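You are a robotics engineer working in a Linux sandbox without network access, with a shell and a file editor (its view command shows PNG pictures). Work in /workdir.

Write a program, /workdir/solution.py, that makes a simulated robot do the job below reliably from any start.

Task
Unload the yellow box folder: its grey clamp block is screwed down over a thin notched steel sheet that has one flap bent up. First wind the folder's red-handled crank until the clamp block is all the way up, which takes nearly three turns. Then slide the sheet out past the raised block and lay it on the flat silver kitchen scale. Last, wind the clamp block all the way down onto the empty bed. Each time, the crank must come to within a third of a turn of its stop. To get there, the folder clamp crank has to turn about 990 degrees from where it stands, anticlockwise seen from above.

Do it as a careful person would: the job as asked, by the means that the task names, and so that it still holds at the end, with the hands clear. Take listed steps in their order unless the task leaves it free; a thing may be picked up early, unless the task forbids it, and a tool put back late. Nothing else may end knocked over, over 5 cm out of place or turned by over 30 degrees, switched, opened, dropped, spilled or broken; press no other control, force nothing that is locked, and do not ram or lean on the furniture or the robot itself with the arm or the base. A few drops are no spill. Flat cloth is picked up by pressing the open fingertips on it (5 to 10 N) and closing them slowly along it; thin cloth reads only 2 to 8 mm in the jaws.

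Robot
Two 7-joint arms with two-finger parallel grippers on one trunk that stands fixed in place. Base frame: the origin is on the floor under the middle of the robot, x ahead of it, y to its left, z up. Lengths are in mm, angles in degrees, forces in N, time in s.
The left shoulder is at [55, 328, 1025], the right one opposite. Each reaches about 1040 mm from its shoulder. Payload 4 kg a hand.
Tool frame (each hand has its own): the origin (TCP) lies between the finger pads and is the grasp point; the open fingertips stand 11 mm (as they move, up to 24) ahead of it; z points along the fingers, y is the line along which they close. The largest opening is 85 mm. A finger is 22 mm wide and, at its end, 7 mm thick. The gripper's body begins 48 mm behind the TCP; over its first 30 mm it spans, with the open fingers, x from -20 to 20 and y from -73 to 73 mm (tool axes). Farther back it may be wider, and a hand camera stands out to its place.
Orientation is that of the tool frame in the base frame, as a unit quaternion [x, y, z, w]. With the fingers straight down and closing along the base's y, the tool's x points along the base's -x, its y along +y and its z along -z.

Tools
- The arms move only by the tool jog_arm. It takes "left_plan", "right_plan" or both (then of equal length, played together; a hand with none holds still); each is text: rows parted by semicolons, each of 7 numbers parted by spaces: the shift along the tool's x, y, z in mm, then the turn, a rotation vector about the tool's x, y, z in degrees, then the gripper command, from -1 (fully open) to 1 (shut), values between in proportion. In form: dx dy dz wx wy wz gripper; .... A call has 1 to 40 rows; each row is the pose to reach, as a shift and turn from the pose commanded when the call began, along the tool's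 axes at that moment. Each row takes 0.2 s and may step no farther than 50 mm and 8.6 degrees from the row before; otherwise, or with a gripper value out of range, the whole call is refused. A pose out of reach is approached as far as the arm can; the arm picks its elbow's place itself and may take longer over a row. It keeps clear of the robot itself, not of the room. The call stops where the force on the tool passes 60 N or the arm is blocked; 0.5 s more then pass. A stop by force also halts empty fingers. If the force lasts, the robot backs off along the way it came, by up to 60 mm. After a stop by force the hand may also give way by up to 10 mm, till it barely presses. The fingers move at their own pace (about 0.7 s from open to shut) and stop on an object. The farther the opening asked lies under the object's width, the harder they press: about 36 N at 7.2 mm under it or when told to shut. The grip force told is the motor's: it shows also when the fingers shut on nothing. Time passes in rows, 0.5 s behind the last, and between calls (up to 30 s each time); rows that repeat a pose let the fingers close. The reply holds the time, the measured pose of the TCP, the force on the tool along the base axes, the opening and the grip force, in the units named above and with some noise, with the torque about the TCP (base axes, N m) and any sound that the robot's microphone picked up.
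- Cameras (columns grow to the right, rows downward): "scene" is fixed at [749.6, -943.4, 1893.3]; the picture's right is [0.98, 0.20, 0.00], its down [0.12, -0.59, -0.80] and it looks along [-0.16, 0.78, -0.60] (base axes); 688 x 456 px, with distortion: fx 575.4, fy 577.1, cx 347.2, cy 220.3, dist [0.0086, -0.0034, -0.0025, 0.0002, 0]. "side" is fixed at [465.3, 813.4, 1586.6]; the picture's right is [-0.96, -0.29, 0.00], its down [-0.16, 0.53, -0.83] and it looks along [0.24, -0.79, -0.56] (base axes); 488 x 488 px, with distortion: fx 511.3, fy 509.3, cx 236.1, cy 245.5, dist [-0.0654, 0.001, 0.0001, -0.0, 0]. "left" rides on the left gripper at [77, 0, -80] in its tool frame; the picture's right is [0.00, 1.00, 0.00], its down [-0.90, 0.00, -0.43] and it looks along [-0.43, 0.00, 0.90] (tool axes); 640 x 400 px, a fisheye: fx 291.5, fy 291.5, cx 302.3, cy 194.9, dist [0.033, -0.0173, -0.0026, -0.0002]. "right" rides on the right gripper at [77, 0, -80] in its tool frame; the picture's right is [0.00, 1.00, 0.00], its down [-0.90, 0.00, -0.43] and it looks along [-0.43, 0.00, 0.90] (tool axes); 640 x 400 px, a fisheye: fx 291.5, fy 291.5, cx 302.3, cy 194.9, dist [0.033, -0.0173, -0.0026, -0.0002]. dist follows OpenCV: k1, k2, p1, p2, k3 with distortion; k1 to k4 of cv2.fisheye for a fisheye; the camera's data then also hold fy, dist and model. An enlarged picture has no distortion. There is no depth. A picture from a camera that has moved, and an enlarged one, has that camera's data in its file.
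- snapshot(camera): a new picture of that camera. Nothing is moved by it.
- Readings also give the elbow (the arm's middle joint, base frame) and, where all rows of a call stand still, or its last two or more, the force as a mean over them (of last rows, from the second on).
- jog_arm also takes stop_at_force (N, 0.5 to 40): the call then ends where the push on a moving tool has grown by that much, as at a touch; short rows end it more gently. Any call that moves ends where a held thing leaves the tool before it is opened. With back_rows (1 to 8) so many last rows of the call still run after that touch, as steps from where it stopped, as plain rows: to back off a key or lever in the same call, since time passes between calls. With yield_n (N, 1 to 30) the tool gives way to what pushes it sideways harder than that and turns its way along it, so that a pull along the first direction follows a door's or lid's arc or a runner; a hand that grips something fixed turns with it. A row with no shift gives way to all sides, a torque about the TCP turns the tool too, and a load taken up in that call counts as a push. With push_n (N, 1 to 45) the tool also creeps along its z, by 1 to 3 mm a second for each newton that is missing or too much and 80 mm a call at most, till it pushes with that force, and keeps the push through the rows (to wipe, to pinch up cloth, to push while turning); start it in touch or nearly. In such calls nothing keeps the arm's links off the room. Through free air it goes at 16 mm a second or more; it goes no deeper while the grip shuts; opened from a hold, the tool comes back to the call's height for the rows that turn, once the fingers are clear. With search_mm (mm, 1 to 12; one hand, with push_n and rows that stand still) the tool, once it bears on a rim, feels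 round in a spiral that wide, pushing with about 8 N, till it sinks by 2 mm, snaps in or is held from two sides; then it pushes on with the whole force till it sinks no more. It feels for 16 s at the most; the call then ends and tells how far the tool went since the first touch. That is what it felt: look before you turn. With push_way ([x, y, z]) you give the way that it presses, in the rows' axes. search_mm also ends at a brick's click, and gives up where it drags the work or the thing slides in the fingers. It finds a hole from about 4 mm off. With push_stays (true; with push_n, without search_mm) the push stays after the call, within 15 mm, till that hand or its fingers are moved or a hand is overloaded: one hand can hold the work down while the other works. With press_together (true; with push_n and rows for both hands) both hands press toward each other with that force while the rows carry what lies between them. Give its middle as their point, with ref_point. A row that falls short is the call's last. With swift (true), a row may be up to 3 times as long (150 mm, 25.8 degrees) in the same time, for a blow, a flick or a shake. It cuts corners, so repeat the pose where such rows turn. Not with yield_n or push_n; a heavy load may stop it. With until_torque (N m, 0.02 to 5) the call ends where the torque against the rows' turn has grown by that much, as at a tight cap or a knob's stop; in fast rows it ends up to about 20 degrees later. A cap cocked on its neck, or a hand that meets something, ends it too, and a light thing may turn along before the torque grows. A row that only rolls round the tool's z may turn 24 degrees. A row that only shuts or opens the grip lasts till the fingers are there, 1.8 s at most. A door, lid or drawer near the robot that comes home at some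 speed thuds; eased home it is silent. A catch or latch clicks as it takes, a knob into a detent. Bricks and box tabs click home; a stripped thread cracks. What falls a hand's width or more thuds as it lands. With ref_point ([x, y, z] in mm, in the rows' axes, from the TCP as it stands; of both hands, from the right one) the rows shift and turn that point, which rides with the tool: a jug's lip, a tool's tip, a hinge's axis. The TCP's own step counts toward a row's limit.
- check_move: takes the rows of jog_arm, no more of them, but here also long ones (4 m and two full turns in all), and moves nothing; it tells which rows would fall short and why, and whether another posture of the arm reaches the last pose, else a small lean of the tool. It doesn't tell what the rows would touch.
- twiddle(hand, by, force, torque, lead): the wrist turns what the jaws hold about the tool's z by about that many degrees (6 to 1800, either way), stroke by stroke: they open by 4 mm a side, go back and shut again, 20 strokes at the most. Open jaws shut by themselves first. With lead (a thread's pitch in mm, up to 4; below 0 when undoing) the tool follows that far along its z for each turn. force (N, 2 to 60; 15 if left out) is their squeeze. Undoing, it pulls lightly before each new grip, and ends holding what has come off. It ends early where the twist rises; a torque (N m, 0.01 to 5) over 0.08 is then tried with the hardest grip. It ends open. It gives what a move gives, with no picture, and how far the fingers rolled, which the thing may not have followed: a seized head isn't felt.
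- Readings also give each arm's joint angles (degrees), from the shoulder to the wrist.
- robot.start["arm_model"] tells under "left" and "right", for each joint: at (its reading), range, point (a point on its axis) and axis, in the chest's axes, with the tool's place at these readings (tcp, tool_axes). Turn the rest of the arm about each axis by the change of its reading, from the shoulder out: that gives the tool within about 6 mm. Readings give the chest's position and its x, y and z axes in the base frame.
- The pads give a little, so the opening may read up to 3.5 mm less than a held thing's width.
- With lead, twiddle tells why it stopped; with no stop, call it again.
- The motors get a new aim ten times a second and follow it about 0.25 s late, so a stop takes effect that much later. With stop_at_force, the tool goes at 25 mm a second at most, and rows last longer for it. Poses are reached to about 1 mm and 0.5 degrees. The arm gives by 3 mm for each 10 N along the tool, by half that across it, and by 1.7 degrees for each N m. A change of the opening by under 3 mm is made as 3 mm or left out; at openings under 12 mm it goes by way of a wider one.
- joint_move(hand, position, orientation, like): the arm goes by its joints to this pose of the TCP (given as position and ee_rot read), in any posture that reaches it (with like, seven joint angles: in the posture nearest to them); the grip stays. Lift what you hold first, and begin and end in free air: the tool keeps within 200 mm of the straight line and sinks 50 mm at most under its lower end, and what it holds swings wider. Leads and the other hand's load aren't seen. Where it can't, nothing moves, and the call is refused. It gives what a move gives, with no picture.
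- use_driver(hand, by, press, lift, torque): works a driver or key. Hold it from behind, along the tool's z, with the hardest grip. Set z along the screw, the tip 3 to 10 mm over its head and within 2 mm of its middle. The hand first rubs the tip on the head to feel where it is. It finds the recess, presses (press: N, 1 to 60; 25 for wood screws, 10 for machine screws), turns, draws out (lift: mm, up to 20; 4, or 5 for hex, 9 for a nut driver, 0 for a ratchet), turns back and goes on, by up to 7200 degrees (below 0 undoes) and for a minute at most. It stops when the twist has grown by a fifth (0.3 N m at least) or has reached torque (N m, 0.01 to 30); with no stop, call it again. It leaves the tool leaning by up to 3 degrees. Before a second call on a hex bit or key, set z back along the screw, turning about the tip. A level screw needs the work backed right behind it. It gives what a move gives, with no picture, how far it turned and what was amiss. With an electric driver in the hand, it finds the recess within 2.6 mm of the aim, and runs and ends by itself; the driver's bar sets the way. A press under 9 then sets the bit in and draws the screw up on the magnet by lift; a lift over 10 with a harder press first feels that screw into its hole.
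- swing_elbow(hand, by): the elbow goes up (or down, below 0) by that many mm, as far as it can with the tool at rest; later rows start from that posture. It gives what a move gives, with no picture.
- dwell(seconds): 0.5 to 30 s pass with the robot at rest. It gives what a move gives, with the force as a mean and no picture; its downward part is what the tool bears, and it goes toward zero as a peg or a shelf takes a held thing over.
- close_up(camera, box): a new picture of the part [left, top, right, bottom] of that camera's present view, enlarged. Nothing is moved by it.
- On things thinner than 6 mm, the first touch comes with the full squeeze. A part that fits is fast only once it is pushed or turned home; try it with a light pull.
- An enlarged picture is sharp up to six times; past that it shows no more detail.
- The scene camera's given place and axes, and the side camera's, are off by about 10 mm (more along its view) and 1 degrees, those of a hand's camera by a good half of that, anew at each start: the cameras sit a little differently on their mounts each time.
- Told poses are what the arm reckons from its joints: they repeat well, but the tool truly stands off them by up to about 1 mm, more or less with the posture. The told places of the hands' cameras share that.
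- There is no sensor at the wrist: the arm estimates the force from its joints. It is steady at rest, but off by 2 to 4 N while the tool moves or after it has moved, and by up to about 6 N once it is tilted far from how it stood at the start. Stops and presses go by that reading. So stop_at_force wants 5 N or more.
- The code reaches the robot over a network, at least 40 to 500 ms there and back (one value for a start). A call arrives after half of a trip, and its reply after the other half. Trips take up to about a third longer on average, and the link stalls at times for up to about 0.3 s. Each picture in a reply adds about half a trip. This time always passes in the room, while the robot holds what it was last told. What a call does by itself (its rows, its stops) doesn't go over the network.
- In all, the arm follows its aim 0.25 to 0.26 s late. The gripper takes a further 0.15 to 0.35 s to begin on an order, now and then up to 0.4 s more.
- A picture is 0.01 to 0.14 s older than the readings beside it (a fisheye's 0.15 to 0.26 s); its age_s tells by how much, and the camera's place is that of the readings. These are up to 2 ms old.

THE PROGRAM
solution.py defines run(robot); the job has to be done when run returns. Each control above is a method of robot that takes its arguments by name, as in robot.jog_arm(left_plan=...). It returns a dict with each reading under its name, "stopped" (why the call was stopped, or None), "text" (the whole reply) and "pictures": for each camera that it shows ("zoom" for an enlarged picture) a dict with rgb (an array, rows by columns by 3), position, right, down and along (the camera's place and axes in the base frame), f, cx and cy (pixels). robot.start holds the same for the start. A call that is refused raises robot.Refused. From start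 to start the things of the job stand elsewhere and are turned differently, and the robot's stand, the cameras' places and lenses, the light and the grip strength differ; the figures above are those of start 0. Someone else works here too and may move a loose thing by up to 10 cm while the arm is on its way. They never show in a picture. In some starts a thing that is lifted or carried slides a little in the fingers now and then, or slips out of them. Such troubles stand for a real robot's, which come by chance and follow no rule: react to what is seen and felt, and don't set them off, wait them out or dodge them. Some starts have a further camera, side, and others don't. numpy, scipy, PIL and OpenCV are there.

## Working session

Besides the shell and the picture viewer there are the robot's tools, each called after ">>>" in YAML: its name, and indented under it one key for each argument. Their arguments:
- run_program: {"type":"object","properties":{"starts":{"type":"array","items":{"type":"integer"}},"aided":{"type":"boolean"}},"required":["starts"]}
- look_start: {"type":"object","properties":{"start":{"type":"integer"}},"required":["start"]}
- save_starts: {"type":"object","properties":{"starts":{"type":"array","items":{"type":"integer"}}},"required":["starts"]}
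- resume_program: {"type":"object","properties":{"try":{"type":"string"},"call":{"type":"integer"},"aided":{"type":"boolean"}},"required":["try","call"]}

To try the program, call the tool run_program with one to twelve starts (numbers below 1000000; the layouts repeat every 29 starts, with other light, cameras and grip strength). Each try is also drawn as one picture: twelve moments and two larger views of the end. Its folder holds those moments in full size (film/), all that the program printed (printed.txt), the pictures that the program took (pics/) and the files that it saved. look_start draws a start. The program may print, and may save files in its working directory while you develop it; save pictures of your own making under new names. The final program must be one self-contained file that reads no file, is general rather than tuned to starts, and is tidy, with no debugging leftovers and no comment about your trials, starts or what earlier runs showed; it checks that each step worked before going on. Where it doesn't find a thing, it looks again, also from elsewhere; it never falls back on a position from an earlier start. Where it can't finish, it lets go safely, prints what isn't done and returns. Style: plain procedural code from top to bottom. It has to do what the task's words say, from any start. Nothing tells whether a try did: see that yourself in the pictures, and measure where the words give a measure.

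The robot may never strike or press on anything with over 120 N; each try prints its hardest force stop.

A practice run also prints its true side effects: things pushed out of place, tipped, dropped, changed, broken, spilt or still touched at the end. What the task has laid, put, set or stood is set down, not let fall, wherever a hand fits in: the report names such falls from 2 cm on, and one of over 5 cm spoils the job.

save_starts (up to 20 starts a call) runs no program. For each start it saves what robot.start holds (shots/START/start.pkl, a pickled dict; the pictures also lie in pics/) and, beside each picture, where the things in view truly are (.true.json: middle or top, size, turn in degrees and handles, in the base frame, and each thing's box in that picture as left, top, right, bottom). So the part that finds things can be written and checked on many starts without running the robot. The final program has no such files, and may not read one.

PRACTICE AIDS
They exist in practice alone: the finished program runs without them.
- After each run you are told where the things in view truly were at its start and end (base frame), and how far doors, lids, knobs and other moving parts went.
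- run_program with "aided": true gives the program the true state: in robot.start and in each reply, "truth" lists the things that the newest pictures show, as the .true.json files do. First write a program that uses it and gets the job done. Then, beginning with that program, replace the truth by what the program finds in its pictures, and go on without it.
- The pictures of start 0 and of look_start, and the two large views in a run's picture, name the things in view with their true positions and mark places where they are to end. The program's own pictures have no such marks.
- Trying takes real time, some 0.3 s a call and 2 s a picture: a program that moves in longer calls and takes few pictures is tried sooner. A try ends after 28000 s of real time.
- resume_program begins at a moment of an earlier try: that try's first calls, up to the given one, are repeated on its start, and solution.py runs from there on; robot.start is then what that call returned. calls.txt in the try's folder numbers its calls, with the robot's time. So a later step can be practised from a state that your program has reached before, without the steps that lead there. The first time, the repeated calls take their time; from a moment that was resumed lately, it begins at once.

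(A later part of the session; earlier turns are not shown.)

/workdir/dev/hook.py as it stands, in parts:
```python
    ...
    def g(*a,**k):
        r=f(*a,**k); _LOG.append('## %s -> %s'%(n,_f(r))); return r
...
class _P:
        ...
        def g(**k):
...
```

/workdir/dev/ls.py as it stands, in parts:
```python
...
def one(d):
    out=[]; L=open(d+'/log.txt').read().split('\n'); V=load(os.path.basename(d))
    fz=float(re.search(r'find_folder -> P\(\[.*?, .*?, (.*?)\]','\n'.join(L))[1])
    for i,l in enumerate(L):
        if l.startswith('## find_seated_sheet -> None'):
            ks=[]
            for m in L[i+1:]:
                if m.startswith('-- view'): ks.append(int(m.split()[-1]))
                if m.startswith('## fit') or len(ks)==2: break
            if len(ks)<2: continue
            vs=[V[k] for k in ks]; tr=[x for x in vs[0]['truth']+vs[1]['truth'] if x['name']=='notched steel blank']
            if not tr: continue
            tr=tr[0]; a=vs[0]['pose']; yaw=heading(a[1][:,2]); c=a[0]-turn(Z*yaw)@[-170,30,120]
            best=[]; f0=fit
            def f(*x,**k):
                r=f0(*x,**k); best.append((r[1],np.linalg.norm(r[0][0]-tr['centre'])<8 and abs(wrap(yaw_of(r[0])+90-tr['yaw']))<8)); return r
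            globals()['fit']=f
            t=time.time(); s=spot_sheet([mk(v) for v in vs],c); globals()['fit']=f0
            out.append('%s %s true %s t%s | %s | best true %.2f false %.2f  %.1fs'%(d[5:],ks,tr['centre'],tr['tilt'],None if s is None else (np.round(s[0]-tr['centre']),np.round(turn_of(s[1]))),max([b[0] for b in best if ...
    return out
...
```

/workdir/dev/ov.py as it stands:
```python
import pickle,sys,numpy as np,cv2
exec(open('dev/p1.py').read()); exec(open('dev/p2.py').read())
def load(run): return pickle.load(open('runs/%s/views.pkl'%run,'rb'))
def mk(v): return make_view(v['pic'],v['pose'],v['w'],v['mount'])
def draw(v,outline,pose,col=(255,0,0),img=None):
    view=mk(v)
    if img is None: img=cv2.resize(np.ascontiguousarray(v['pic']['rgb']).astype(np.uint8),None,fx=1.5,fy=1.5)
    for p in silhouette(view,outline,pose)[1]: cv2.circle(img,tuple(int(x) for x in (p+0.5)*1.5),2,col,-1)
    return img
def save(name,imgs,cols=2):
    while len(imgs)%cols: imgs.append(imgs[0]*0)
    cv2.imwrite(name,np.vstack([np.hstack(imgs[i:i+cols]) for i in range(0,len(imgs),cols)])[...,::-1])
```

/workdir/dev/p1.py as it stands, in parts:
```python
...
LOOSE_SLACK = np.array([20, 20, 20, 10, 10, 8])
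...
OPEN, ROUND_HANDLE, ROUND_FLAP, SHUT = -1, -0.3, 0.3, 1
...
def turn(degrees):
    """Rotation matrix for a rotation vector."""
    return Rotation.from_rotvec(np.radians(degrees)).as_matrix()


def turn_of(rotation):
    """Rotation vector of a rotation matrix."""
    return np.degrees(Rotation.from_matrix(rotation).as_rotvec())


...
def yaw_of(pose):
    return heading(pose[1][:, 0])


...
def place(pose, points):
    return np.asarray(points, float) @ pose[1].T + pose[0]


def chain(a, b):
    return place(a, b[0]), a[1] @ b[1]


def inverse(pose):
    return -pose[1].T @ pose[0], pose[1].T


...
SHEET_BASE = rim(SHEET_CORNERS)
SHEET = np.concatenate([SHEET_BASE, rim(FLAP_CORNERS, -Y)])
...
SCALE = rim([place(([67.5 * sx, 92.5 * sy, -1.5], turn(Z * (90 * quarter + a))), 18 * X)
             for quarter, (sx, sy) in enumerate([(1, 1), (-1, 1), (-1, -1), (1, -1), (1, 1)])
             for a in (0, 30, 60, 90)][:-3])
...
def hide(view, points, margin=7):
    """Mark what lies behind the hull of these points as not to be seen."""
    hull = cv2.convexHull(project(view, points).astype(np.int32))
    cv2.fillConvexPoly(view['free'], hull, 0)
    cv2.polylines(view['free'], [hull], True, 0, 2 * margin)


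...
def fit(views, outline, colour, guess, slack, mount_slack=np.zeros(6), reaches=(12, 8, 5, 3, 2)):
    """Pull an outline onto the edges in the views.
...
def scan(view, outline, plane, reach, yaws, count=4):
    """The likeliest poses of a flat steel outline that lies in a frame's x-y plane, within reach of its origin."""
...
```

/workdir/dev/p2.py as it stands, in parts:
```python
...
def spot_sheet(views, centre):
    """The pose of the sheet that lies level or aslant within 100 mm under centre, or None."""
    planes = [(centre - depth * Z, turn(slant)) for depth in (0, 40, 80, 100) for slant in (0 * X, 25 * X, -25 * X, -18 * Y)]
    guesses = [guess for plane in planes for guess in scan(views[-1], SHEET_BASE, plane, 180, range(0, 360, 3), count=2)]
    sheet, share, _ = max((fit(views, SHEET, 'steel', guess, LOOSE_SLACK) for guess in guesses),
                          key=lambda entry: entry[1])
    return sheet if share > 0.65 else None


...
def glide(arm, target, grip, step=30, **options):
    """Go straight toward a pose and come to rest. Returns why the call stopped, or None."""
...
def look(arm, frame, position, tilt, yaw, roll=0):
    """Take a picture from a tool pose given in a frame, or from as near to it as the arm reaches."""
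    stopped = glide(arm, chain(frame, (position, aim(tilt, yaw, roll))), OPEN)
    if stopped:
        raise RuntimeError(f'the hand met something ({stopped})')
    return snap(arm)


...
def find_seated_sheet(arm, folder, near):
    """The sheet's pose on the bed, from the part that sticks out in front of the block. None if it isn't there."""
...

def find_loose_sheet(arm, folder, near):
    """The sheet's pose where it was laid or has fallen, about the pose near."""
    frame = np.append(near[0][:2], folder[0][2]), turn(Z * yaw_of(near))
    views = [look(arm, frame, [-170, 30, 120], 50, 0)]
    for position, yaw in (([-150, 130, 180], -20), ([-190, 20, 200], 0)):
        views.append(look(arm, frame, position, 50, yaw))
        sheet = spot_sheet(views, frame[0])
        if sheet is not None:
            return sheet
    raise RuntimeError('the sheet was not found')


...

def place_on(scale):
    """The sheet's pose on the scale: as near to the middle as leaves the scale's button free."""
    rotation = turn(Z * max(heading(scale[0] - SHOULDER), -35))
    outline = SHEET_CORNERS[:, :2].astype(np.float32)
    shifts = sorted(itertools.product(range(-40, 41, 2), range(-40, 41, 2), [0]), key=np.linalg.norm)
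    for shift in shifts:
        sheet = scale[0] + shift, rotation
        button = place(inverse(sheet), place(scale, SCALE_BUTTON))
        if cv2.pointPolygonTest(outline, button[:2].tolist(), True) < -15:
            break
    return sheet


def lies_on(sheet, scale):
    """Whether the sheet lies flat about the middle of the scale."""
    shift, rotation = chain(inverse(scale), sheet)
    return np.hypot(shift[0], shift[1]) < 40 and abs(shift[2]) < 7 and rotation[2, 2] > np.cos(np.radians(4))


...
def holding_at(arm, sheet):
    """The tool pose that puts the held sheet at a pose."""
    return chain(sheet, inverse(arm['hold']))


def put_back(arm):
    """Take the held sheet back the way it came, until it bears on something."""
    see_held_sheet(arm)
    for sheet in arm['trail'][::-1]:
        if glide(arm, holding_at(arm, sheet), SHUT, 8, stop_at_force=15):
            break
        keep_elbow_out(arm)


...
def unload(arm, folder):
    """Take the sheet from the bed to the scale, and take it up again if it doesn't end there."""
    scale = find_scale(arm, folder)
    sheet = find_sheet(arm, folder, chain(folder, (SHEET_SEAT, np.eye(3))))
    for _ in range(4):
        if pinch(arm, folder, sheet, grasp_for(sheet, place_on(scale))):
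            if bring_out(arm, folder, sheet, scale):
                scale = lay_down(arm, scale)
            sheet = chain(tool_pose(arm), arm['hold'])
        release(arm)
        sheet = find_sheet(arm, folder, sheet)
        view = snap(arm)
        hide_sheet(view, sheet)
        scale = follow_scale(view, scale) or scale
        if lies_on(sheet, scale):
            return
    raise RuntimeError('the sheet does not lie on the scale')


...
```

View /workdir/dev/o.png

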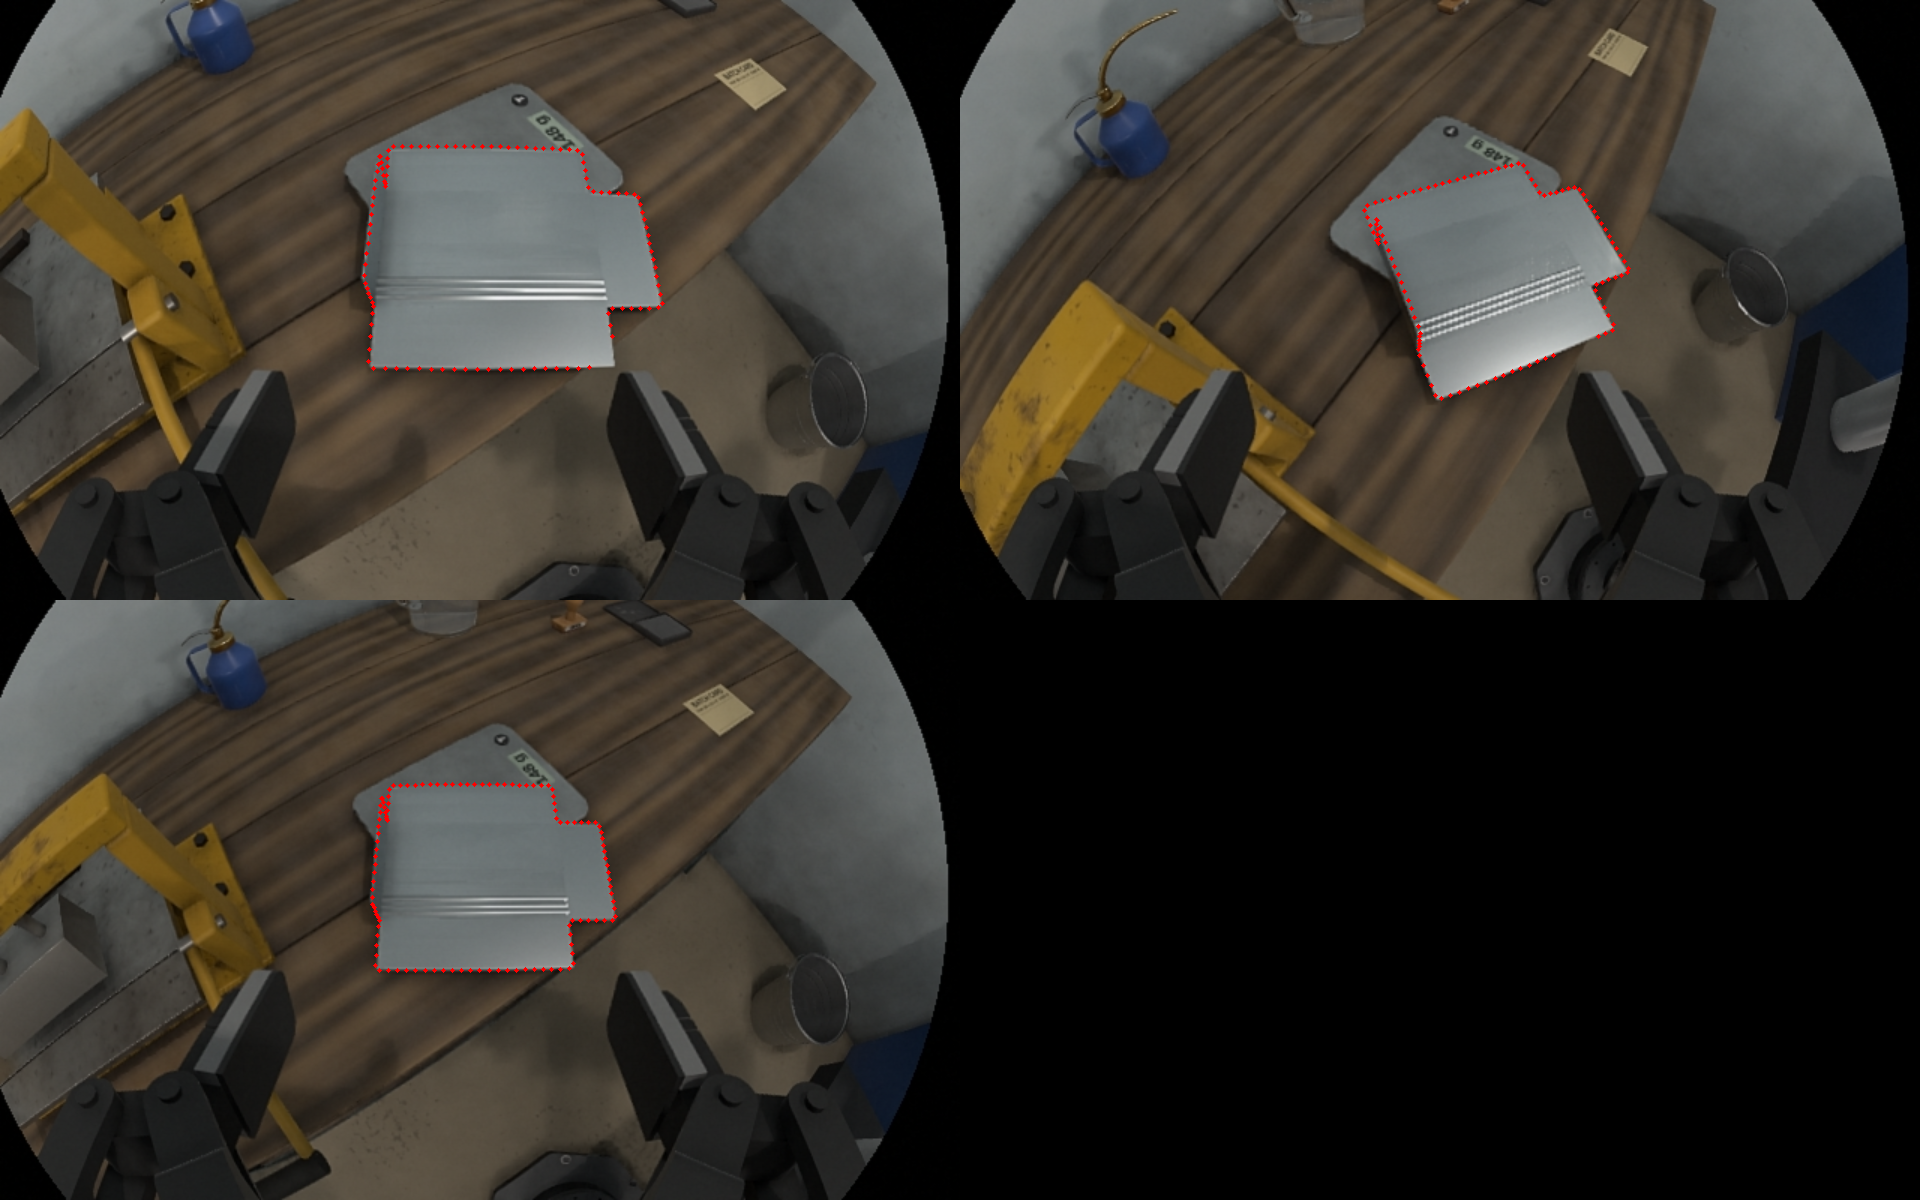

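```bash
cd /workdir && grep -E "^## fit" runs/022_start21/log.txt | tail -64 | awk '{print $4,$5,$6,$7,$8,$9,$10}' | sort -k7 -r | head -5; python - <<'EOF'
exec(open('dev/ov.py').read())
V=load('022_start21')
T=(np.array([692,-134,878.]),turn([0,0,-35]))
vs=[mk(v) for v in V[-3:]]
for n in (2,3):
    r=fit(vs[:n],SHEET,'steel',T,LOOSE_SLACK); print(np.round(r[0][0]),np.round(turn_of(r[0][1])),r[1])
    for d in (40,80,100):
        print(d,[(np.round(g[0]).tolist(),round(yaw_of(g))) for g in scan(vs[n-1],SHEET_BASE,(np.array([690,-134,960.-d]),np.eye(3)),180,range(0,360,3),count=5)])
EOF
```

```text
(P([693.1, -133.5, 874.6] [-1.2, 1.1, -35.1]), 0.63,
(P([693.1, -133.9, 874.2] [-1.5, 0.7, -35.2]), 0.59,
(P([693.0, -133.9, 873.0] [-1.5, 1.5, -35.2]), 0.59,
(P([693.1, -134.1, 873.5] [-1.6, 1.0, -35.2]), 0.58,
(P([692.9, -132.9, 876.5] [-0.9, 1.0, -35.2]), 0.58,
[ 693. -134.  874.] [ -1.   1. -35.] 0.6143497757847534
40 [([702.0, -125.0, 920.0], -111), ([711.0, -155.0, 920.0], -126), ([702.0, -125.0, 920.0], 69), ([702.0, -104.0, 920.0], -36), ([684.0, -131.0, 920.0], -120)]
80 [([693.0, -134.0, 880.0], -36), ([756.0, -176.0, 880.0], 90), ([738.0, -149.0, 880.0], 0), ([756.0, 37.0, 880.0], 87), ([708.0, -170.0, 880.0], -120)]
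100 [([696.0, -143.0, 860.0], -36), ([750.0, -167.0, 860.0], 0), ([771.0, 31.0, 860.0], 87), ([627.0, 43.0, 860.0], 180), ([648.0, 31.0, 860.0], -87)]
[ 693. -134.  873.] [ -2.   1. -35.] 0.5693215339233039
40 [([702.0, -155.0, 920.0], -123), ([690.0, -113.0, 920.0], -36), ([687.0, -134.0, 920.0], -111), ([687.0, -137.0, 920.0], 69), ([669.0, -134.0, 920.0], 57)]
80 [([693.0, -134.0, 880.0], -36), ([702.0, -176.0, 880.0], -123), ([693.0, -134.0, 880.0], 144), ([672.0, -167.0, 880.0], 150), ([738.0, -155.0, 880.0], 0)]
100 [([699.0, -140.0, 860.0], -36), ([702.0, -188.0, 860.0], -123), ([753.0, -167.0, 860.0], 0), ([699.0, -140.0, 860.0], 144), ([669.0, 28.0, 860.0], -177)]
```

```bash
cd /workdir && sed -i 's|t=time.time(); s=spot_sheet(\[mk(v) for v in vs\],c)|t=time.time(); ws=[mk(v) for v in vs]; [hide(w,place(SC,SCALE[:,0])) for w in ws]; s=spot_sheet(ws,c)|' dev/ls.py && sed -i "s|^    for i,l in enumerate(L):|    m=re.search(r'find_scale -> P\\\\((\\\\[.*?\\\\]) (\\\\[.*?\\\\])','\\\\n'.join(L)); SC=m and (np.array(eval(m[1])),turn(eval(m[2])))\n    for i,l in enumerate(L):|" dev/ls.py && OMP_NUM_THREADS=1 OPENBLAS_NUM_THREADS=1 python dev/ls.py 022 021 020 019 018 | sed 's/array//g' | cut -c1-170
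```

```text
022_start14 [9, 10] true [650.0, 279.0, 945.0] t8 | (([ 1., -1., -2.]), ([-1., -8., -1.])) | best true 0.87 false 0.63  2.0s
022_start14 [15, 16] true [791.0, -167.0, 879.0] t0 | (([ 1., -3., -5.]), ([ -1.,  -0., -34.])) | best true 0.88 false 0.51  1.9s
022_start16 [9, 10] true [549.0, 181.0, 945.0] t8 | (([-0.,  1.,  4.]), ([-1., -7., -1.])) | best true 0.89 false 0.55  2.0s
022_start16 [15, 16] true [691.0, -270.0, 879.0] t0 | (([-0.,  1.,  2.]), ([  0.,   0., -35.])) | best true 0.98 false 0.63  1.9s
022_start21 [11, 12] true [692.0, -134.0, 878.0] t0 | (([ 1.,  1., -2.]), ([ -1.,   1., -35.])) | best true 0.96 false 0.81  1.9s
022_start8 [10, 11] true [480.0, 124.0, 860.0] t0 | (([-1., -0., -6.]), ([-2.,  0., -5.])) | best true 0.82 false 0.57  2.0s
022_start8 [13, 14] true [480.0, 124.0, 860.0] t0 | (([ 0., -0., -3.]), ([-1.,  1., -6.])) | best true 0.87 false 0.53  2.0s
022_start8 [16, 17] true [480.0, 124.0, 860.0] t0 | (([-1.,  0., -4.]), ([-1.,  1., -6.])) | best true 0.85 false 0.53  2.0s
022_start8 [19, 20] true [480.0, 124.0, 860.0] t0 | (([-1.,  0., -4.]), ([-2.,  1., -6.])) | best true 0.85 false 0.52  2.0s
021_start11 [10, 11] true [505.0, 77.0, 925.0] t27 | (([ 0.,  1., -2.]), ([26., -6.,  1.])) | best true 0.92 false 0.60  2.0s
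021_start11 [16, 17] true [640.0, -167.0, 878.0] t0 | (([ 1., -0., -2.]), ([  0.,   0., -35.])) | best true 0.99 false 0.52  1.9s
021_start19 [13, 14] true [692.0, -218.0, 878.0] t0 | (([ 0., -1., -1.]), ([  0.,   0., -34.])) | best true 0.99 false 0.54  1.9s
021_start2 [9, 10] true [500.0, 178.0, 945.0] t8 | (([-1., -1., -1.]), ([-1., -8., -1.])) | best true 0.88 false 0.56  2.1s
021_start2 [17, 18] true [638.0, -268.0, 879.0] t0 | (([-3., -2., -2.]), ([ -0.,   0., -35.])) | best true 0.98 false 0.45  2.0s
021_start20 [10, 11] true [213.0, -268.0, 54.0] t157 | None | best true 0.00 false 0.43  2.1s
021_start3 [10, 11] true [666.0, -216.0, 868.0] t9 | (([1., 2., 0.]), ([  0.,  -9., -17.])) | best true 0.91 false 0.46  2.0s
021_start3 [13, 14] true [666.0, -216.0, 868.0] t9 | (([1., 2., 1.]), ([  1.,  -9., -17.])) | best true 0.93 false 0.46  2.0s
021_start3 [16, 17] true [666.0, -216.0, 868.0] t9 | (([1., 1., 1.]), ([  1.,  -8., -17.])) | best true 0.93 false 0.45  2.0s
021_start3 [19, 20] true [666.0, -216.0, 868.0] t9 | (([1., 2., 0.]), ([  1.,  -9., -17.])) | best true 0.93 false 0.46  2.0s
021_start5 [10, 11] true [600.0, -7.0, 931.0] t30 | None | best true 0.00 false 0.46  2.0s
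021_start5 [17, 18] true [738.0, -267.0, 879.0] t0 | (([-2.,  1., -3.]), ([ -0.,   0., -34.])) | best true 0.99 false 0.54  2.0s
020_start1 [11, 12] true [501.0, 142.0, 946.0] t8 | (([ 0.,  1., -2.]), ([-1., -8.,  0.])) | best true 0.86 false 0.51  2.1s
020_start1 [17, 18] true [642.0, -216.0, 878.0] t0 | (([-0.,  0., -1.]), ([  0.,   0., -35.])) | best true 0.98 false 0.56  2.0s
020_start11 [11, 12] true [505.0, 76.0, 924.0] t27 | (([-1.,  1., -0.]), ([26., -6.,  0.])) | best true 0.94 false 0.47  2.2s
020_start16 [11, 12] true [579.0, -193.0, 871.0] t10 | (([ 1., -0., -2.]), ([  2.,  -8., -35.])) | best true 0.97 false 0.48  2.2s
020_start16 [16, 17] true [690.0, -271.0, 879.0] t0 | (([ 0., -1., -2.]), ([  0.,   0., -35.])) | best true 0.99 false 0.51  2.3s
020_start19 [12, 13] true [690.0, -218.0, 878.0] t0 | (([ 0., -1., -1.]), ([  0.,   0., -35.])) | best true 0.99 false 0.54  2.1s
020_start2 [12, 13] true [499.0, 180.0, 945.0] t8 | None | best true 0.00 false 0.41  2.9s
020_start2 [16, 17] true [499.0, 180.0, 945.0] t8 | None | best true 0.00 false 0.49  2.3s
020_start20 [11, 12] true [586.0, -245.0, 872.0] t9 | (([-3.,  1., -2.]), ([  1.,  -8., -35.])) | best true 0.98 false 0.58  2.8s
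020_start20 [16, 17] true [688.0, -322.0, 879.0] t0 | (([-3.,  1., -1.]), ([ -1.,   1., -35.])) | best true 0.99 false 0.51  2.9s
020_start7 [11, 12] true [185.0, 74.0, 90.0] t136 | None | best true 0.00 false 0.44  2.4s
019_start437 [12, 13] true [638.0, -270.0, 878.0] t0 | (([-1., -1., -0.]), ([  0.,   0., -35.])) | best true 0.99 false 0.55  2.7s
019_start440 [12, 13] true [739.0, -268.0, 878.0] t0 | (([ 2.,  0., -2.]), ([  0.,   0., -35.])) | best true 0.98 false 0.57  2.3s
019_start441 [12, 13] true [741.0, -216.0, 878.0] t0 | (([ 1., -1.,  1.]), ([  0.,   1., -34.])) | best true 0.99 false 0.57  2.3s
019_start443 [12, 13] true [639.0, -319.0, 878.0] t0 | (([0., 1., 0.]), ([  0.,   0., -35.])) | best true 0.98 false 0.77  2.5s
019_start451 [12, 13] true [693.0, -270.0, 878.0] t0 | (([-2.,  0., -0.]), ([ -0.,   0., -35.])) | best true 0.97 false 0.55  2.3s
019_start454 [12, 13] true [696.0, -216.0, 878.0] t0 | (([ 1.,  1., -1.]), ([ -0.,   0., -34.])) | best true 0.94 false 0.46  2.4s
019_start455 [12, 13] true [690.0, -320.0, 879.0] t0 | (([-1.,  0., -1.]), ([ -0.,  -1., -34.])) | best true 0.98 false 0.64  2.4s
019_start456 [12, 13] true [739.0, -173.0, 878.0] t0 | (([-2., -2., -0.]), ([  0.,   0., -35.])) | best true 0.99 false 0.50  2.5s
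018_start0 [12, 13] true [692.0, -118.0, 878.0] t0 | (([-1., -2., -2.]), ([ -0.,   0., -35.])) | best true 0.99 false 0.53  2.8s
018_start1 [12, 13] true [642.0, -217.0, 878.0] t0 | (([ 0., -0., -1.]), ([ -0.,  -0., -34.])) | best true 0.99 false 0.55  2.2s
018_start11 [12, 13] true [641.0, -166.0, 878.0] t0 | (([ 0., -1., -1.]), ([ -0.,  -0., -35.])) | best true 0.99 false 0.54  2.3s
018_start14 [12, 13] true [795.0, -167.0, 879.0] t0 | (([ 1., -2., -3.]), ([ -1.,  -0., -34.])) | best true 0.95 false 0.51  2.2s
018_start3 [12, 13] true [793.0, -318.0, 879.0] t0 | (([ 0.,  1., -0.]), ([  0.,   0., -35.])) | best true 0.95 false 0.53  2.2s
018_start7 [12, 13] true [640.0, -120.0, 878.0] t0 | (([ 2., -0., -2.]), ([ -0.,  -0., -35.])) | best true 0.99 false 0.58  2.4s
```

```bash
cd /workdir && python - <<'EOF'
p=open('dev/p2.py').read()
def rep(a,b):
    global p
    assert p.count(a)==1,a
    p=p.replace(a,b)
old=p[p.index('def find_loose_sheet('):p.index('def place_on(')]
rep(old,'''def find_loose_sheet(arm, folder, scale, near):
    """The sheet's pose where it was laid or has fallen, about the pose near.

    The scale is masked out: its rim looks like the sheet's, and the sheet hardly shows against its top.
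    """
    frame = np.append(near[0][:2], folder[0][2]), turn(Z * yaw_of(near))
    views = []
    for position, yaw in (([-170, 30, 120], 0), ([-150, 130, 180], -20), ([-190, 20, 200], 0)):
        views.append(look(arm, frame, position, 50, yaw))
        hide(views[-1], place(scale, SCALE[:, 0]))
        sheet = spot_sheet(views, frame[0]) if len(views) > 1 else None
        if sheet is not None:
            return sheet
    raise RuntimeError('the sheet was not found')


def find_sheet(arm, folder, scale, near):
    return find_seated_sheet(arm, folder, near) or find_loose_sheet(arm, folder, scale, near)


''')
rep("find_sheet(arm, folder, chain(folder","find_sheet(arm, folder, scale, chain(folder")
rep("find_sheet(arm, folder, sheet)","find_sheet(arm, folder, scale, sheet)")
rep("abs(shift[2]) < 7 and rotation[2, 2] > np.cos(np.radians(4))","abs(shift[2]) < 12 and rotation[2, 2] > np.cos(np.radians(5))")
rep("glide(arm, holding_at(arm, sheet), SHUT, 8, stop_at_force=15)","glide(arm, holding_at(arm, sheet), SHUT, 8, stop_at_force=20)")
rep('''    planes = [(centre - depth * Z, turn(slant)) for depth in (0, 40, 80, 100) for slant in (0 * X, 25 * X, -25 * X, -18 * Y)]
    guesses = [guess for plane in planes for guess in scan(views[-1], SHEET_BASE, plane, 180, range(0, 360, 3), count=2)]
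''','''    guesses = []
    for depth, slant in itertools.product((0, 40, 80, 100), (0 * X, 25 * X, -25 * X, -18 * Y)):
        guesses += scan(views[-1], SHEET_BASE, (centre - depth * Z, turn(slant)), 180, range(0, 360, 3), count=2)
''')
open('dev/p2.py','w').write(p)
EOF
cat dev/p1.py dev/p2.py > solution.py; awk 'length>120{print FILENAME": "FNR": "length}' solution.py; python -m pyflakes solution.py 2>&1 | head; python - <<'EOF'
import re,ast
s=open('/workdir/solution.py').read(); t=ast.parse(s)
names=[]
for n in t.body:
    if isinstance(n,ast.FunctionDef): names.append(n.name)
    if isinstance(n,ast.Assign):
        for x in ast.walk(n.targets[0]):
            if isinstance(x,ast.Name): names.append(x.id)
print([n for n in names if len(re.findall(r'\b'+n+r'\b',s))<2])
EOF
sed -n '/^# ------.* finding things/,$p' solution.py | sed -n '36,290p'
```

```text
solution.py: 410: 121
python3.13: No module named pyflakes
[]


def spot_handle(view, folder, near):
    """The crank's angle, within half a turn of near. None if the handle isn't seen on its circle."""
    eye = view['pose'][0]
    for way in red_rays(view):
        spot = place(inverse(folder), eye + way * (handle_point(folder, near)[2] - eye[2]) / way[2])
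        if abs(np.hypot(spot[0], spot[1]) - CRANK_RADIUS) < 15:
            return near + wrap(heading(spot) - near)
    return None


def spot_scale(view, centre, reach, yaws):
    """The scale's pose within reach of centre, or None."""
    fits = [fit([view], SCALE, 'steel', guess, LEVEL_SLACK, reaches=(6, 4, 2))
            for guess in scan(view, SCALE, (centre, np.eye(3)), reach, yaws)]
    fits = [(pose, share) for pose, share, _ in fits if len(silhouette(view, SCALE, pose)[0]) > 0.3 * len(SCALE)]
    pose, share = max(fits, key=lambda entry: entry[1], default=(None, 0))
    return pose if share > 0.8 else None


def button_end(view, scale):
    """The scale's pose, turned about if need be so that its dark button lies at SCALE_BUTTON."""
    poses = [scale, chain(scale, (np.zeros(3), turn(Z * 180)))]
    patch = SCALE_BUTTON + np.array([(x, y, 0) for x in range(-9, 10, 3) for y in range(-9, 10, 3)])
    return min(poses, key=lambda pose: sample(view['light'], project(view, place(pose, patch))[None]).mean())


def spot_sheet(views, centre):
    """The pose of the sheet that lies level or aslant within 100 mm under centre, or None."""
    guesses = []
    for depth, slant in itertools.product((0, 40, 80, 100), (0 * X, 25 * X, -25 * X, -18 * Y)):
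        guesses += scan(views[-1], SHEET_BASE, (centre - depth * Z, turn(slant)), 180, range(0, 360, 3), count=2)
    sheet, share, _ = max((fit(views, SHEET, 'steel', guess, LOOSE_SLACK) for guess in guesses),
                          key=lambda entry: entry[1])
    return sheet if share > 0.65 else None


def hide_sheet(view, sheet):
    """Mark what lies behind the sheet as not to be seen."""
    for x, y in itertools.product(range(-104, 104, 26), range(-140, 91, 24)):
        if y > -100 or -60 < x < 50:
            hide(view, place(sheet, [(x + dx, min(y + dy, 91), 0) for dx in (0, 26) for dy in (0, 24)]))


# ---------------------------------------------------------------- moving
# The dict "arm" holds the robot, its latest reading and the correction of the camera's mount.
# While the sheet is held, "hold" is its pose in the tool frame and "trail" lists the poses it has passed.

def aim(tilt, yaw, roll=0):
    """Tool orientation: fingers raised from straight down by tilt, pointing toward yaw, camera on top."""
    return turn(Z * yaw) @ turn(Y * -tilt) @ np.diag([1, -1, -1]) @ turn(Z * roll)


def tool_pose(arm):
    reading = arm['reading']
    return np.array(reading['left_position'], float), Rotation.from_quat(reading['left_ee_rot']).as_matrix()


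def backed_off(pose, distance):
    return shifted(pose, -distance * pose[1][:, 2])


def play(arm, start, poses, grip, **options):
    """Run through poses from the commanded pose start. Returns why the call stopped, or None."""
    rows = [chain(inverse(start), pose) for pose in poses]
    plan = ';'.join(' '.join(f'{value:.3f}' for value in (*shift, *turn_of(rotation), grip)) for shift, rotation in rows)
    arm['reading'] = arm['robot'].jog_arm(left_plan=plan, **options)
    return arm['reading']['stopped']


def glide(arm, target, grip, step=30, **options):
    """Go straight toward a pose and come to rest. Returns why the call stopped, or None."""
    start = tool_pose(arm)
    shift, rotation = chain(inverse(start), target)
    change = np.concatenate([shift, turn_of(rotation)])
    count = int(min(39, 1 + max(np.linalg.norm(shift) / step, np.linalg.norm(change[3:]) * 4 / step)))
    return play(arm, start, [nudge(start, change * k / count) for k in range(1, count + 1)] + [target], grip, **options)


def arrived(arm, target):
    shift, rotation = chain(inverse(tool_pose(arm)), target)
    return np.linalg.norm(shift) < 6 and np.linalg.norm(turn_of(rotation)) < 3


def keep_elbow_out(arm):
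    """Swing the elbow down again if it has crept up."""
    too_high = arm['reading']['left_elbow'][2] - ELBOW_HEIGHT
    if too_high > 30:
        arm['reading'] = arm['robot'].swing_elbow(hand='left', by=-too_high)


def move(arm, target, grip=OPEN, step=30):
    """Go straight to a pose through free air."""
    stopped = glide(arm, target, grip, step)
    if stopped or not arrived(arm, target):
        raise RuntimeError(f'the hand did not get to {np.round(target[0])} ({stopped or "out of reach"})')
    keep_elbow_out(arm)


def move_by_joints(arm, target):
    """Go to a pose high in the air, with the joints as near to POSTURE as they can be."""
    arm['reading'] = arm['robot'].joint_move(hand='left', position=target[0].tolist(), like=POSTURE,
                                             orientation=Rotation.from_matrix(target[1]).as_quat().tolist())
    if not arrived(arm, target):
        raise RuntimeError(f'the hand did not get to {np.round(target[0])}')


def take_posture(arm):
    """Take up the working posture. The hand has to be high in the air."""
    move_by_joints(arm, (READY, aim(55, 0)))
    keep_elbow_out(arm)


def snap(arm):
    picture = arm['robot'].snapshot(camera='left')['pictures']['left']
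    return make_view(picture, tool_pose(arm), arm['reading']['left_grip_width'], arm['mount'])


def look(arm, frame, position, tilt, yaw, roll=0):
    """Take a picture from a tool pose given in a frame, or from as near to it as the arm reaches."""
    stopped = glide(arm, chain(frame, (position, aim(tilt, yaw, roll))), OPEN)
    if stopped:
        raise RuntimeError(f'the hand met something ({stopped})')
    return snap(arm)


def rise_over(arm, folder):
    """Go high over the folder's front, clear of everything, and renew the posture if it has drifted."""
    home = chain(folder, ([-200, 0, 380], aim(55, 0)))
    glide(arm, home, OPEN)
    joints = arm['reading']['left_joint angles']
    if tool_pose(arm)[0][2] > home[0][2] - 30 and (joints[1] < 15 or np.abs(joints).max() > 165):
        take_posture(arm)
    move(arm, home)


# ---------------------------------------------------------------- the folder and its crank

def find_folder(arm):
    """Find the folder, then measure its pose and the camera's mount from several sides."""
    base = (np.zeros(3), np.eye(3))
    move_by_joints(arm, (np.array([480.0, 330, 1320]), aim(68, -8)))
    views = [snap(arm)]
    for y, yaw in ((150, -8), (0, -20), (250, 15), (480, 15)):
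        views = [views[-1], look(arm, base, [480, y, 1320], 68, yaw)]
        folder = spot_folder(views)
        if folder is None:
            continue
        take_posture(arm)
        move(arm, chain(folder, ([-200, 0, 380], aim(55, 0))))
        views += [look(arm, folder, [-220, -60, 232], 72, 5, -35),
                  look(arm, folder, [-200, 170, 222], 70, -30),
                  look(arm, folder, [-160, 40, 302], 42, -8, 35)]
        folder, share, mount = fit(views, GANTRY, 'yellow', folder, FOLDER_SLACK, MOUNT_SLACK)
        if share > 0.55:
            arm['mount'] = mount
            return folder
    raise RuntimeError('the folder was not found')


def read_crank(arm, folder, near):
    """See where the crank stands, within half a turn of near."""
    rise_over(arm, folder)
    angle = spot_handle(snap(arm), folder, near)
    for y, yaw in ((90, -20), (-90, 10)):
        if angle is None:
            angle = spot_handle(look(arm, folder, [-200, y, 340], 62, yaw), folder, near)
    if angle is None:
        raise RuntimeError('the crank handle was not found')
    return angle


def crank_pose(folder, angle):
    """The tool pose that holds the handle. The tool keeps its heading, so the handle rolls on the pads."""
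    yaw = heading(folder[0] - SHOULDER) / 2
    forward, handle = turn(Z * yaw) @ X, handle_point(folder, angle)
    rolled = 12 * (handle - folder[0]) @ forward / CRANK_RADIUS
    return handle + forward * (rolled - 4) + 2 * Z, aim(55, yaw)


def holds_handle(arm):
    return 16 < arm['reading']['left_grip_width'] < 30


def crank_stroke(arm, folder, angle, stop):
    """Take the handle and wind toward the stop. Returns the angle reached and whether the stop was felt."""
    way = np.sign(stop - (UPPER_STOP + LOWER_STOP) / 2)
    move(arm, backed_off(crank_pose(folder, angle), 80), ROUND_HANDLE)
    stopped = glide(arm, crank_pose(folder, angle), ROUND_HANDLE, 15, stop_at_force=15)
    if not stopped:
        glide(arm, crank_pose(folder, angle), SHUT)
    last = False
    while not stopped and not last and holds_handle(arm):
        left = (stop - angle) * way
        last = left < 46
        sweep = way * (max(left, 0) + 20 if last else min(90, left - 45))
        angles = np.linspace(angle, angle + sweep, int(abs(sweep) / 9) + 2)
        poses = [crank_pose(folder, a) for a in angles]
        stopped = play(arm, poses[0], poses[1:], SHUT, **({'stop_at_force': 14} if last else {}))
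        reached = angles[np.argmin([np.linalg.norm(pose[0] - tool_pose(arm)[0]) for pose in poses])]
        angle = angles[-1]
        if stopped or abs(angle - reached) > 20:
            angle = reached
            break
    felt = last and bool(stopped) and holds_handle(arm)
    glide(arm, tool_pose(arm), ROUND_HANDLE)
    glide(arm, backed_off(tool_pose(arm), 90), ROUND_HANDLE)
    return angle, felt


def wind(arm, folder, angle, stop):
    """Wind the crank until its stop is both felt and seen. Returns the angle at which it stands."""
    angle = read_crank(arm, folder, angle)
    for _ in range(8):
        angle, felt = crank_stroke(arm, folder, angle, stop)
        angle = read_crank(arm, folder, angle)
        if felt and abs(angle - stop) < 20:
            return angle
    raise RuntimeError(f'the crank stands {abs(angle - stop):.0f} degrees from its stop')


# ---------------------------------------------------------------- the sheet and the scale

def find_scale(arm, folder):
    """Look for the scale on the bench, to either side of the folder."""
    top = folder[0][2] - BED_OVER_BENCH + SCALE_HEIGHT
    for y, yaw in ((-130, -45), (-250, -55), (-250, -20), (130, 40)):
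        view = look(arm, folder, [-190, y, 260], 55, yaw)
        eye, way = view['pose'][0], ray(view, view['centre'] - [0, 60])
        scale = spot_scale(view, eye + way * (top - eye[2]) / way[2], 300, range(-90, 90, 3))
        if scale is not None:
            return button_end(view, scale)
    raise RuntimeError('the scale was not found')


def follow_scale(view, scale):
    """The scale's pose if the view shows it where it was or a little way off, else None."""
    return spot_scale(view, scale[0], 130, yaw_of(scale) + np.arange(-45, 46, 3))


def find_seated_sheet(arm, folder, near):
    """The sheet's pose on the bed, from the part that sticks out in front of the block. None if it isn't there."""
    x, y, _ = place(inverse(folder), near[0])
    if x < -100 or abs(y) > 100:
        return None
    for position, yaw in (([-190, 20, 122], 0), ([-150, 170, 112], -25)):
        view = look(arm, folder, position, 50, yaw)
        sheet, share, _ = fit([view], SHEET_FRONT, 'steel', chain(folder, ([x, y, 0], np.eye(3))), LEVEL_SLACK)
        if share > 0.65:
            return sheet
    return None


def find_loose_sheet(arm, folder, scale, near):
```

```bash
cd /workdir && python - <<'EOF'
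p=open('dev/p2.py').read()
def rep(a,b):
    global p
    assert p.count(a)==1,a
    p=p.replace(a,b)
rep('''    rows = [chain(inverse(start), pose) for pose in poses]
    plan = ';'.join(' '.join(f'{value:.3f}' for value in (*shift, *turn_of(rotation), grip)) for shift, rotation in rows)
''','''    steps = [chain(inverse(start), pose) for pose in poses]
    rows = [(*shift, *turn_of(rotation), grip) for shift, rotation in steps]
    plan = ';'.join(' '.join(f'{value:.3f}' for value in row) for row in rows)
''')
open('dev/p2.py','w').write(p)
EOF
cat > dev/moved.py <<'EOF'

# ======== a scale that is not where it was first seen (practice only)
_fs=find_scale
def find_scale(arm,folder):
    s=_fs(arm,folder); k=int(round((folder[0][1]-130)/50))
    off=[(0,95,0,0,0,20),(-70,-65,0,0,0,-25),(70,-70,0,0,0,15),(-95,0,0,0,0,0),(0,-98,0,0,0,-30)][k]
    print('belief off by',off)
    return s[0]+off[:3],turn(off[3:])@s[1]
EOF
cat dev/p1.py dev/p2.py dev/hook.py dev/moved.py > solution.py
```

```text
(no output)
```

>>> run_program:
  starts: [22,28,4,21]
  aided: true

```text
start 22: the program ran to its end; ended at 206 s after 94 calls; force stops 0; side effects: none; picture: runs/023_start22/film.png
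truly, at the start (base frame, mm): folder clamp crank middle [769.0, 130.0, 1141.0], turned to 90.0 degrees (shut 0.0, open 1080.0); notched steel blank middle [680.0, 130.0, 961.0], turned 90.0 degrees; kitchen scale middle [710.0, -330.0, 869.0], turned 0.0 degrees; long flap middle [602.0, 130.0, 961.0], turned to 0.0 degrees (shut 0.0, open 90.0); folder apron lever middle [590.0, 130.0, 942.0], turned to -0.0 degrees (shut 0.0, open 93.0); end flap middle [680.0, 220.0, 984.0], turned to 90.0 degrees (shut 0.0, open 90.0); folder clamp finger middle [728.0, 130.0, 989.0], slid to 2.0 (shut 0.0, open 24.0)
truly, at the end (base frame, mm): folder clamp crank middle [732.0, 93.0, 1139.0], turned to 0.0 degrees (shut 0.0, open 1080.0); notched steel blank middle [689.0, -319.0, 878.0], turned 55.0 degrees; kitchen scale middle [710.0, -330.0, 869.0], turned 0.0 degrees; long flap middle [625.0, -274.0, 878.0], turned to -0.0 degrees (shut 0.0, open 90.0); end flap middle [624.0, -412.0, 879.0], turned to 1.0 degrees (shut 0.0, open 90.0); folder apron lever middle [590.0, 130.0, 942.0], turned to -0.0 degrees (shut 0.0, open 93.0); folder clamp finger middle [728.0, 130.0, 987.0], slid to -0.0 (shut 0.0, open 24.0); end flap middle [741.0, -246.0, 902.0], turned to 89.8 degrees (shut 0.0, open 90.0)
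truly, parts that move: folder clamp crank turns from 0 (shut) to 1080 (open) degrees: 90 at the start, -0 to 1079.8 on the way, 0 at the end; long flap turns from 0 (shut) to 90 (open) degrees: 0 at the start, 0 to 0 on the way, -0 at the end; folder apron lever turns from 0 (shut) to 93 (open) degrees: -0 at the start, -0 to -0 on the way, -0 at the end; end flap turns from 0 (shut) to 90 (open) degrees: 90 at the start, 90 to 90 on the way, 90 at the end; folder clamp finger slides from 0 (shut) to 24 (open) mm: 2 at the start, -0 to 24 on the way, -0 at the end; end flap turns from 0 (shut) to 90 (open) degrees: 90 at the start, 90 to 90 on the way, 90 at the end; end flap turns from 0 (shut) to 90 (open) degrees: 1 at the start, 1 to 1 on the way, 1 at the end; long flap turns from 0 (shut) to 90 (open) degrees: 0 at the start, 0 to 0 on the way, -0 at the end
belief off by (0, 95, 0, 0, 0, 20)
Done: the sheet lies on the scale and the clamp block is down on the empty bed.

start 28: the program ran to its end; ended at 193 s after 90 calls; force stops 0; side effects: none; picture: runs/023_start28/film.png
truly, at the start (base frame, mm): folder clamp crank middle [819.0, 180.0, 1141.0], turned to 90.0 degrees (shut 0.0, open 1080.0); notched steel blank middle [730.0, 180.0, 961.0], turned 90.0 degrees; kitchen scale middle [760.0, -280.0, 869.0], turned 0.0 degrees; long flap middle [652.0, 180.0, 961.0], turned to 0.0 degrees (shut 0.0, open 90.0); folder apron lever middle [640.0, 180.0, 942.0], turned to -0.0 degrees (shut 0.0, open 93.0); end flap middle [730.0, 270.0, 984.0], turned to 90.0 degrees (shut 0.0, open 90.0)
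truly, at the end (base frame, mm): folder clamp crank middle [782.0, 143.0, 1139.0], turned to 0.0 degrees (shut 0.0, open 1080.0); notched steel blank middle [739.0, -268.0, 879.0], turned 55.0 degrees; kitchen scale middle [760.0, -280.0, 869.0], turned 0.0 degrees; end flap middle [673.0, -361.0, 879.0], turned to 1.0 degrees (shut 0.0, open 90.0); folder apron lever middle [640.0, 180.0, 942.0], turned to -0.0 degrees (shut 0.0, open 93.0); folder clamp finger middle [778.0, 180.0, 987.0], slid to -0.0 (shut 0.0, open 24.0); long flap middle [674.0, -223.0, 878.0], turned to -0.0 degrees (shut 0.0, open 90.0)
truly, parts that move: folder clamp crank turns from 0 (shut) to 1080 (open) degrees: 90 at the start, -0 to 1079.9 on the way, 0 at the end; long flap turns from 0 (shut) to 90 (open) degrees: 0 at the start, 0 to 0 on the way, -0 at the end; folder apron lever turns from 0 (shut) to 93 (open) degrees: -0 at the start, -0 to -0 on the way, -0 at the end; end flap turns from 0 (shut) to 90 (open) degrees: 90 at the start, 1 to 90 on the way, 1 at the end; end flap turns from 0 (shut) to 90 (open) degrees: 90 at the start, 90 to 90 on the way, 90 at the end; end flap turns from 0 (shut) to 90 (open) degrees: 1 at the start, 1 to 1 on the way, 1 at the end; folder clamp finger slides from 0 (shut) to 24 (open) mm: 2 at the start, -0 to 24 on the way, -0 at the end; long flap turns from 0 (shut) to 90 (open) degrees: 0 at the start, 0 to 0 on the way, -0 at the end
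belief off by (-70, -65, 0, 0, 0, -25)
Done: the sheet lies on the scale and the clamp block is down on the empty bed.

start 4: the program ran to its end; ended at 187 s after 71 calls; force stops 0; side effects: none; picture: runs/023_start4/film.png
truly, at the start (base frame, mm): folder clamp crank middle [719.0, 230.0, 1141.0], turned to 90.0 degrees (shut 0.0, open 1080.0); notched steel blank middle [630.0, 230.0, 961.0], turned 90.0 degrees; kitchen scale middle [660.0, -230.0, 869.0], turned 0.0 degrees; long flap middle [552.0, 230.0, 961.0], turned to 0.0 degrees (shut 0.0, open 90.0); folder apron lever middle [540.0, 230.0, 942.0], turned to -0.0 degrees (shut 0.0, open 93.0); end flap middle [630.0, 320.0, 984.0], turned to 90.0 degrees (shut 0.0, open 90.0); folder clamp finger middle [678.0, 230.0, 989.0], slid to 2.0 (shut 0.0, open 24.0); end flap middle [630.0, 117.0, 961.0], turned to 1.0 degrees (shut 0.0, open 90.0); long flap middle [709.0, 230.0, 962.0], turned to 3.2 degrees (shut 0.0, open 90.0); kitchen scale tare button middle [715.0, -316.0, 879.0], slid to -0.0 (shut 0.0, open 2.0)
truly, at the end (base frame, mm): folder clamp crank middle [682.0, 193.0, 1163.0], turned to 1080.0 degrees (shut 0.0, open 1080.0); notched steel blank middle [635.0, 228.0, 960.0], turned 90.0 degrees; kitchen scale middle [660.0, -230.0, 869.0], turned 0.0 degrees; end flap middle [635.0, 319.0, 984.0], turned to 89.4 degrees (shut 0.0, open 90.0); long flap middle [556.0, 229.0, 960.0], turned to -0.0 degrees (shut 0.0, open 90.0); folder apron lever middle [540.0, 230.0, 942.0], turned to -0.0 degrees (shut 0.0, open 93.0); folder clamp finger middle [678.0, 230.0, 1011.0], slid to 24.0 (shut 0.0, open 24.0); long flap middle [713.0, 228.0, 962.0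], turned to 3.2 degrees (shut 0.0, open 90.0); end flap middle [634.0, 115.0, 961.0], turned to 1.0 degrees (shut 0.0, open 90.0); kitchen scale tare button middle [715.0, -316.0, 879.0], slid to -0.0 (shut 0.0, open 2.0)
truly, parts that move: folder clamp crank turns from 0 (shut) to 1080 (open) degrees: 90 at the start, 90 to 1080 on the way, 1080 at the end; long flap turns from 0 (shut) to 90 (open) degrees: 0 at the start, 0 to 0 on the way, -0 at the end; folder apron lever turns from 0 (shut) to 93 (open) degrees: -0 at the start, -0 to -0 on the way, -0 at the end; end flap turns from 0 (shut) to 90 (open) degrees: 90 at the start, 90 to 90 on the way, 90 at the end; folder clamp finger slides from 0 (shut) to 24 (open) mm: 2 at the start, 2 to 24 on the way, 24 at the end; end flap turns from 0 (shut) to 90 (open) degrees: 1 at the start, 1 to 1 on the way, 1 at the end; long flap turns from 0 (shut) to 90 (open) degrees: 3.2 at the start, 3.2 to 3.2 on the way, 3.2 at the end; kitchen scale tare button slides from 0 (shut) to 2 (open) mm: -0 at the start, -0 to -0 on the way, -0 at the end
belief off by (70, -70, 0, 0, 0, 15)
Stopped, as the scale is no longer seen. Not done: lay the sheet on the scale, wind the clamp block down.

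start 21: the program ran to its end; ended at 181 s after 89 calls; force stops 0; side effects: none; picture: runs/023_start21/film.png
truly, at the start (base frame, mm): folder clamp crank middle [819.0, 280.0, 1141.0], turned to 90.0 degrees (shut 0.0, open 1080.0); notched steel blank middle [730.0, 280.0, 961.0], turned 90.0 degrees; kitchen scale middle [760.0, -180.0, 869.0], turned 0.0 degrees; long flap middle [652.0, 280.0, 961.0], turned to 0.0 degrees (shut 0.0, open 90.0); folder apron lever middle [640.0, 280.0, 942.0], turned to -0.0 degrees (shut 0.0, open 93.0); end flap middle [730.0, 370.0, 984.0], turned to 90.0 degrees (shut 0.0, open 90.0); end flap middle [730.0, 167.0, 961.0], turned to 1.0 degrees (shut 0.0, open 90.0); folder clamp finger middle [778.0, 280.0, 989.0], slid to 2.0 (shut 0.0, open 24.0)
truly, at the end (base frame, mm): folder clamp crank middle [783.0, 243.0, 1139.0], turned to 0.9 degrees (shut 0.0, open 1080.0); notched steel blank middle [741.0, -165.0, 878.0], turned 55.0 degrees; kitchen scale middle [760.0, -180.0, 869.0], turned 0.0 degrees; end flap middle [676.0, -258.0, 879.0], turned to 1.0 degrees (shut 0.0, open 90.0); folder apron lever middle [640.0, 280.0, 942.0], turned to -0.0 degrees (shut 0.0, open 93.0); folder clamp finger middle [778.0, 280.0, 987.0], slid to 0.0 (shut 0.0, open 24.0); long flap middle [676.0, -120.0, 878.0], turned to -0.0 degrees (shut 0.0, open 90.0)
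truly, parts that move: folder clamp crank turns from 0 (shut) to 1080 (open) degrees: 90 at the start, 0.9 to 1079 on the way, 0.9 at the end; long flap turns from 0 (shut) to 90 (open) degrees: 0 at the start, 0 to 0 on the way, -0 at the end; folder apron lever turns from 0 (shut) to 93 (open) degrees: -0 at the start, -0 to -0 on the way, -0 at the end; end flap turns from 0 (shut) to 90 (open) degrees: 90 at the start, 90 to 90 on the way, 90 at the end; end flap turns from 0 (shut) to 90 (open) degrees: 1 at the start, 1 to 1 on the way, 1 at the end; folder clamp finger slides from 0 (shut) to 24 (open) mm: 2 at the start, 0 to 24 on the way, 0 at the end; end flap turns from 0 (shut) to 90 (open) degrees: 90 at the start, 1 to 90 on the way, 1 at the end; long flap turns from 0 (shut) to 90 (open) degrees: 0 at the start, 0 to 0 on the way, -0 at the end
belief off by (-95, 0, 0, 0, 0, 0)
Done: the sheet lies on the scale and the clamp block is down on the empty bed.
```

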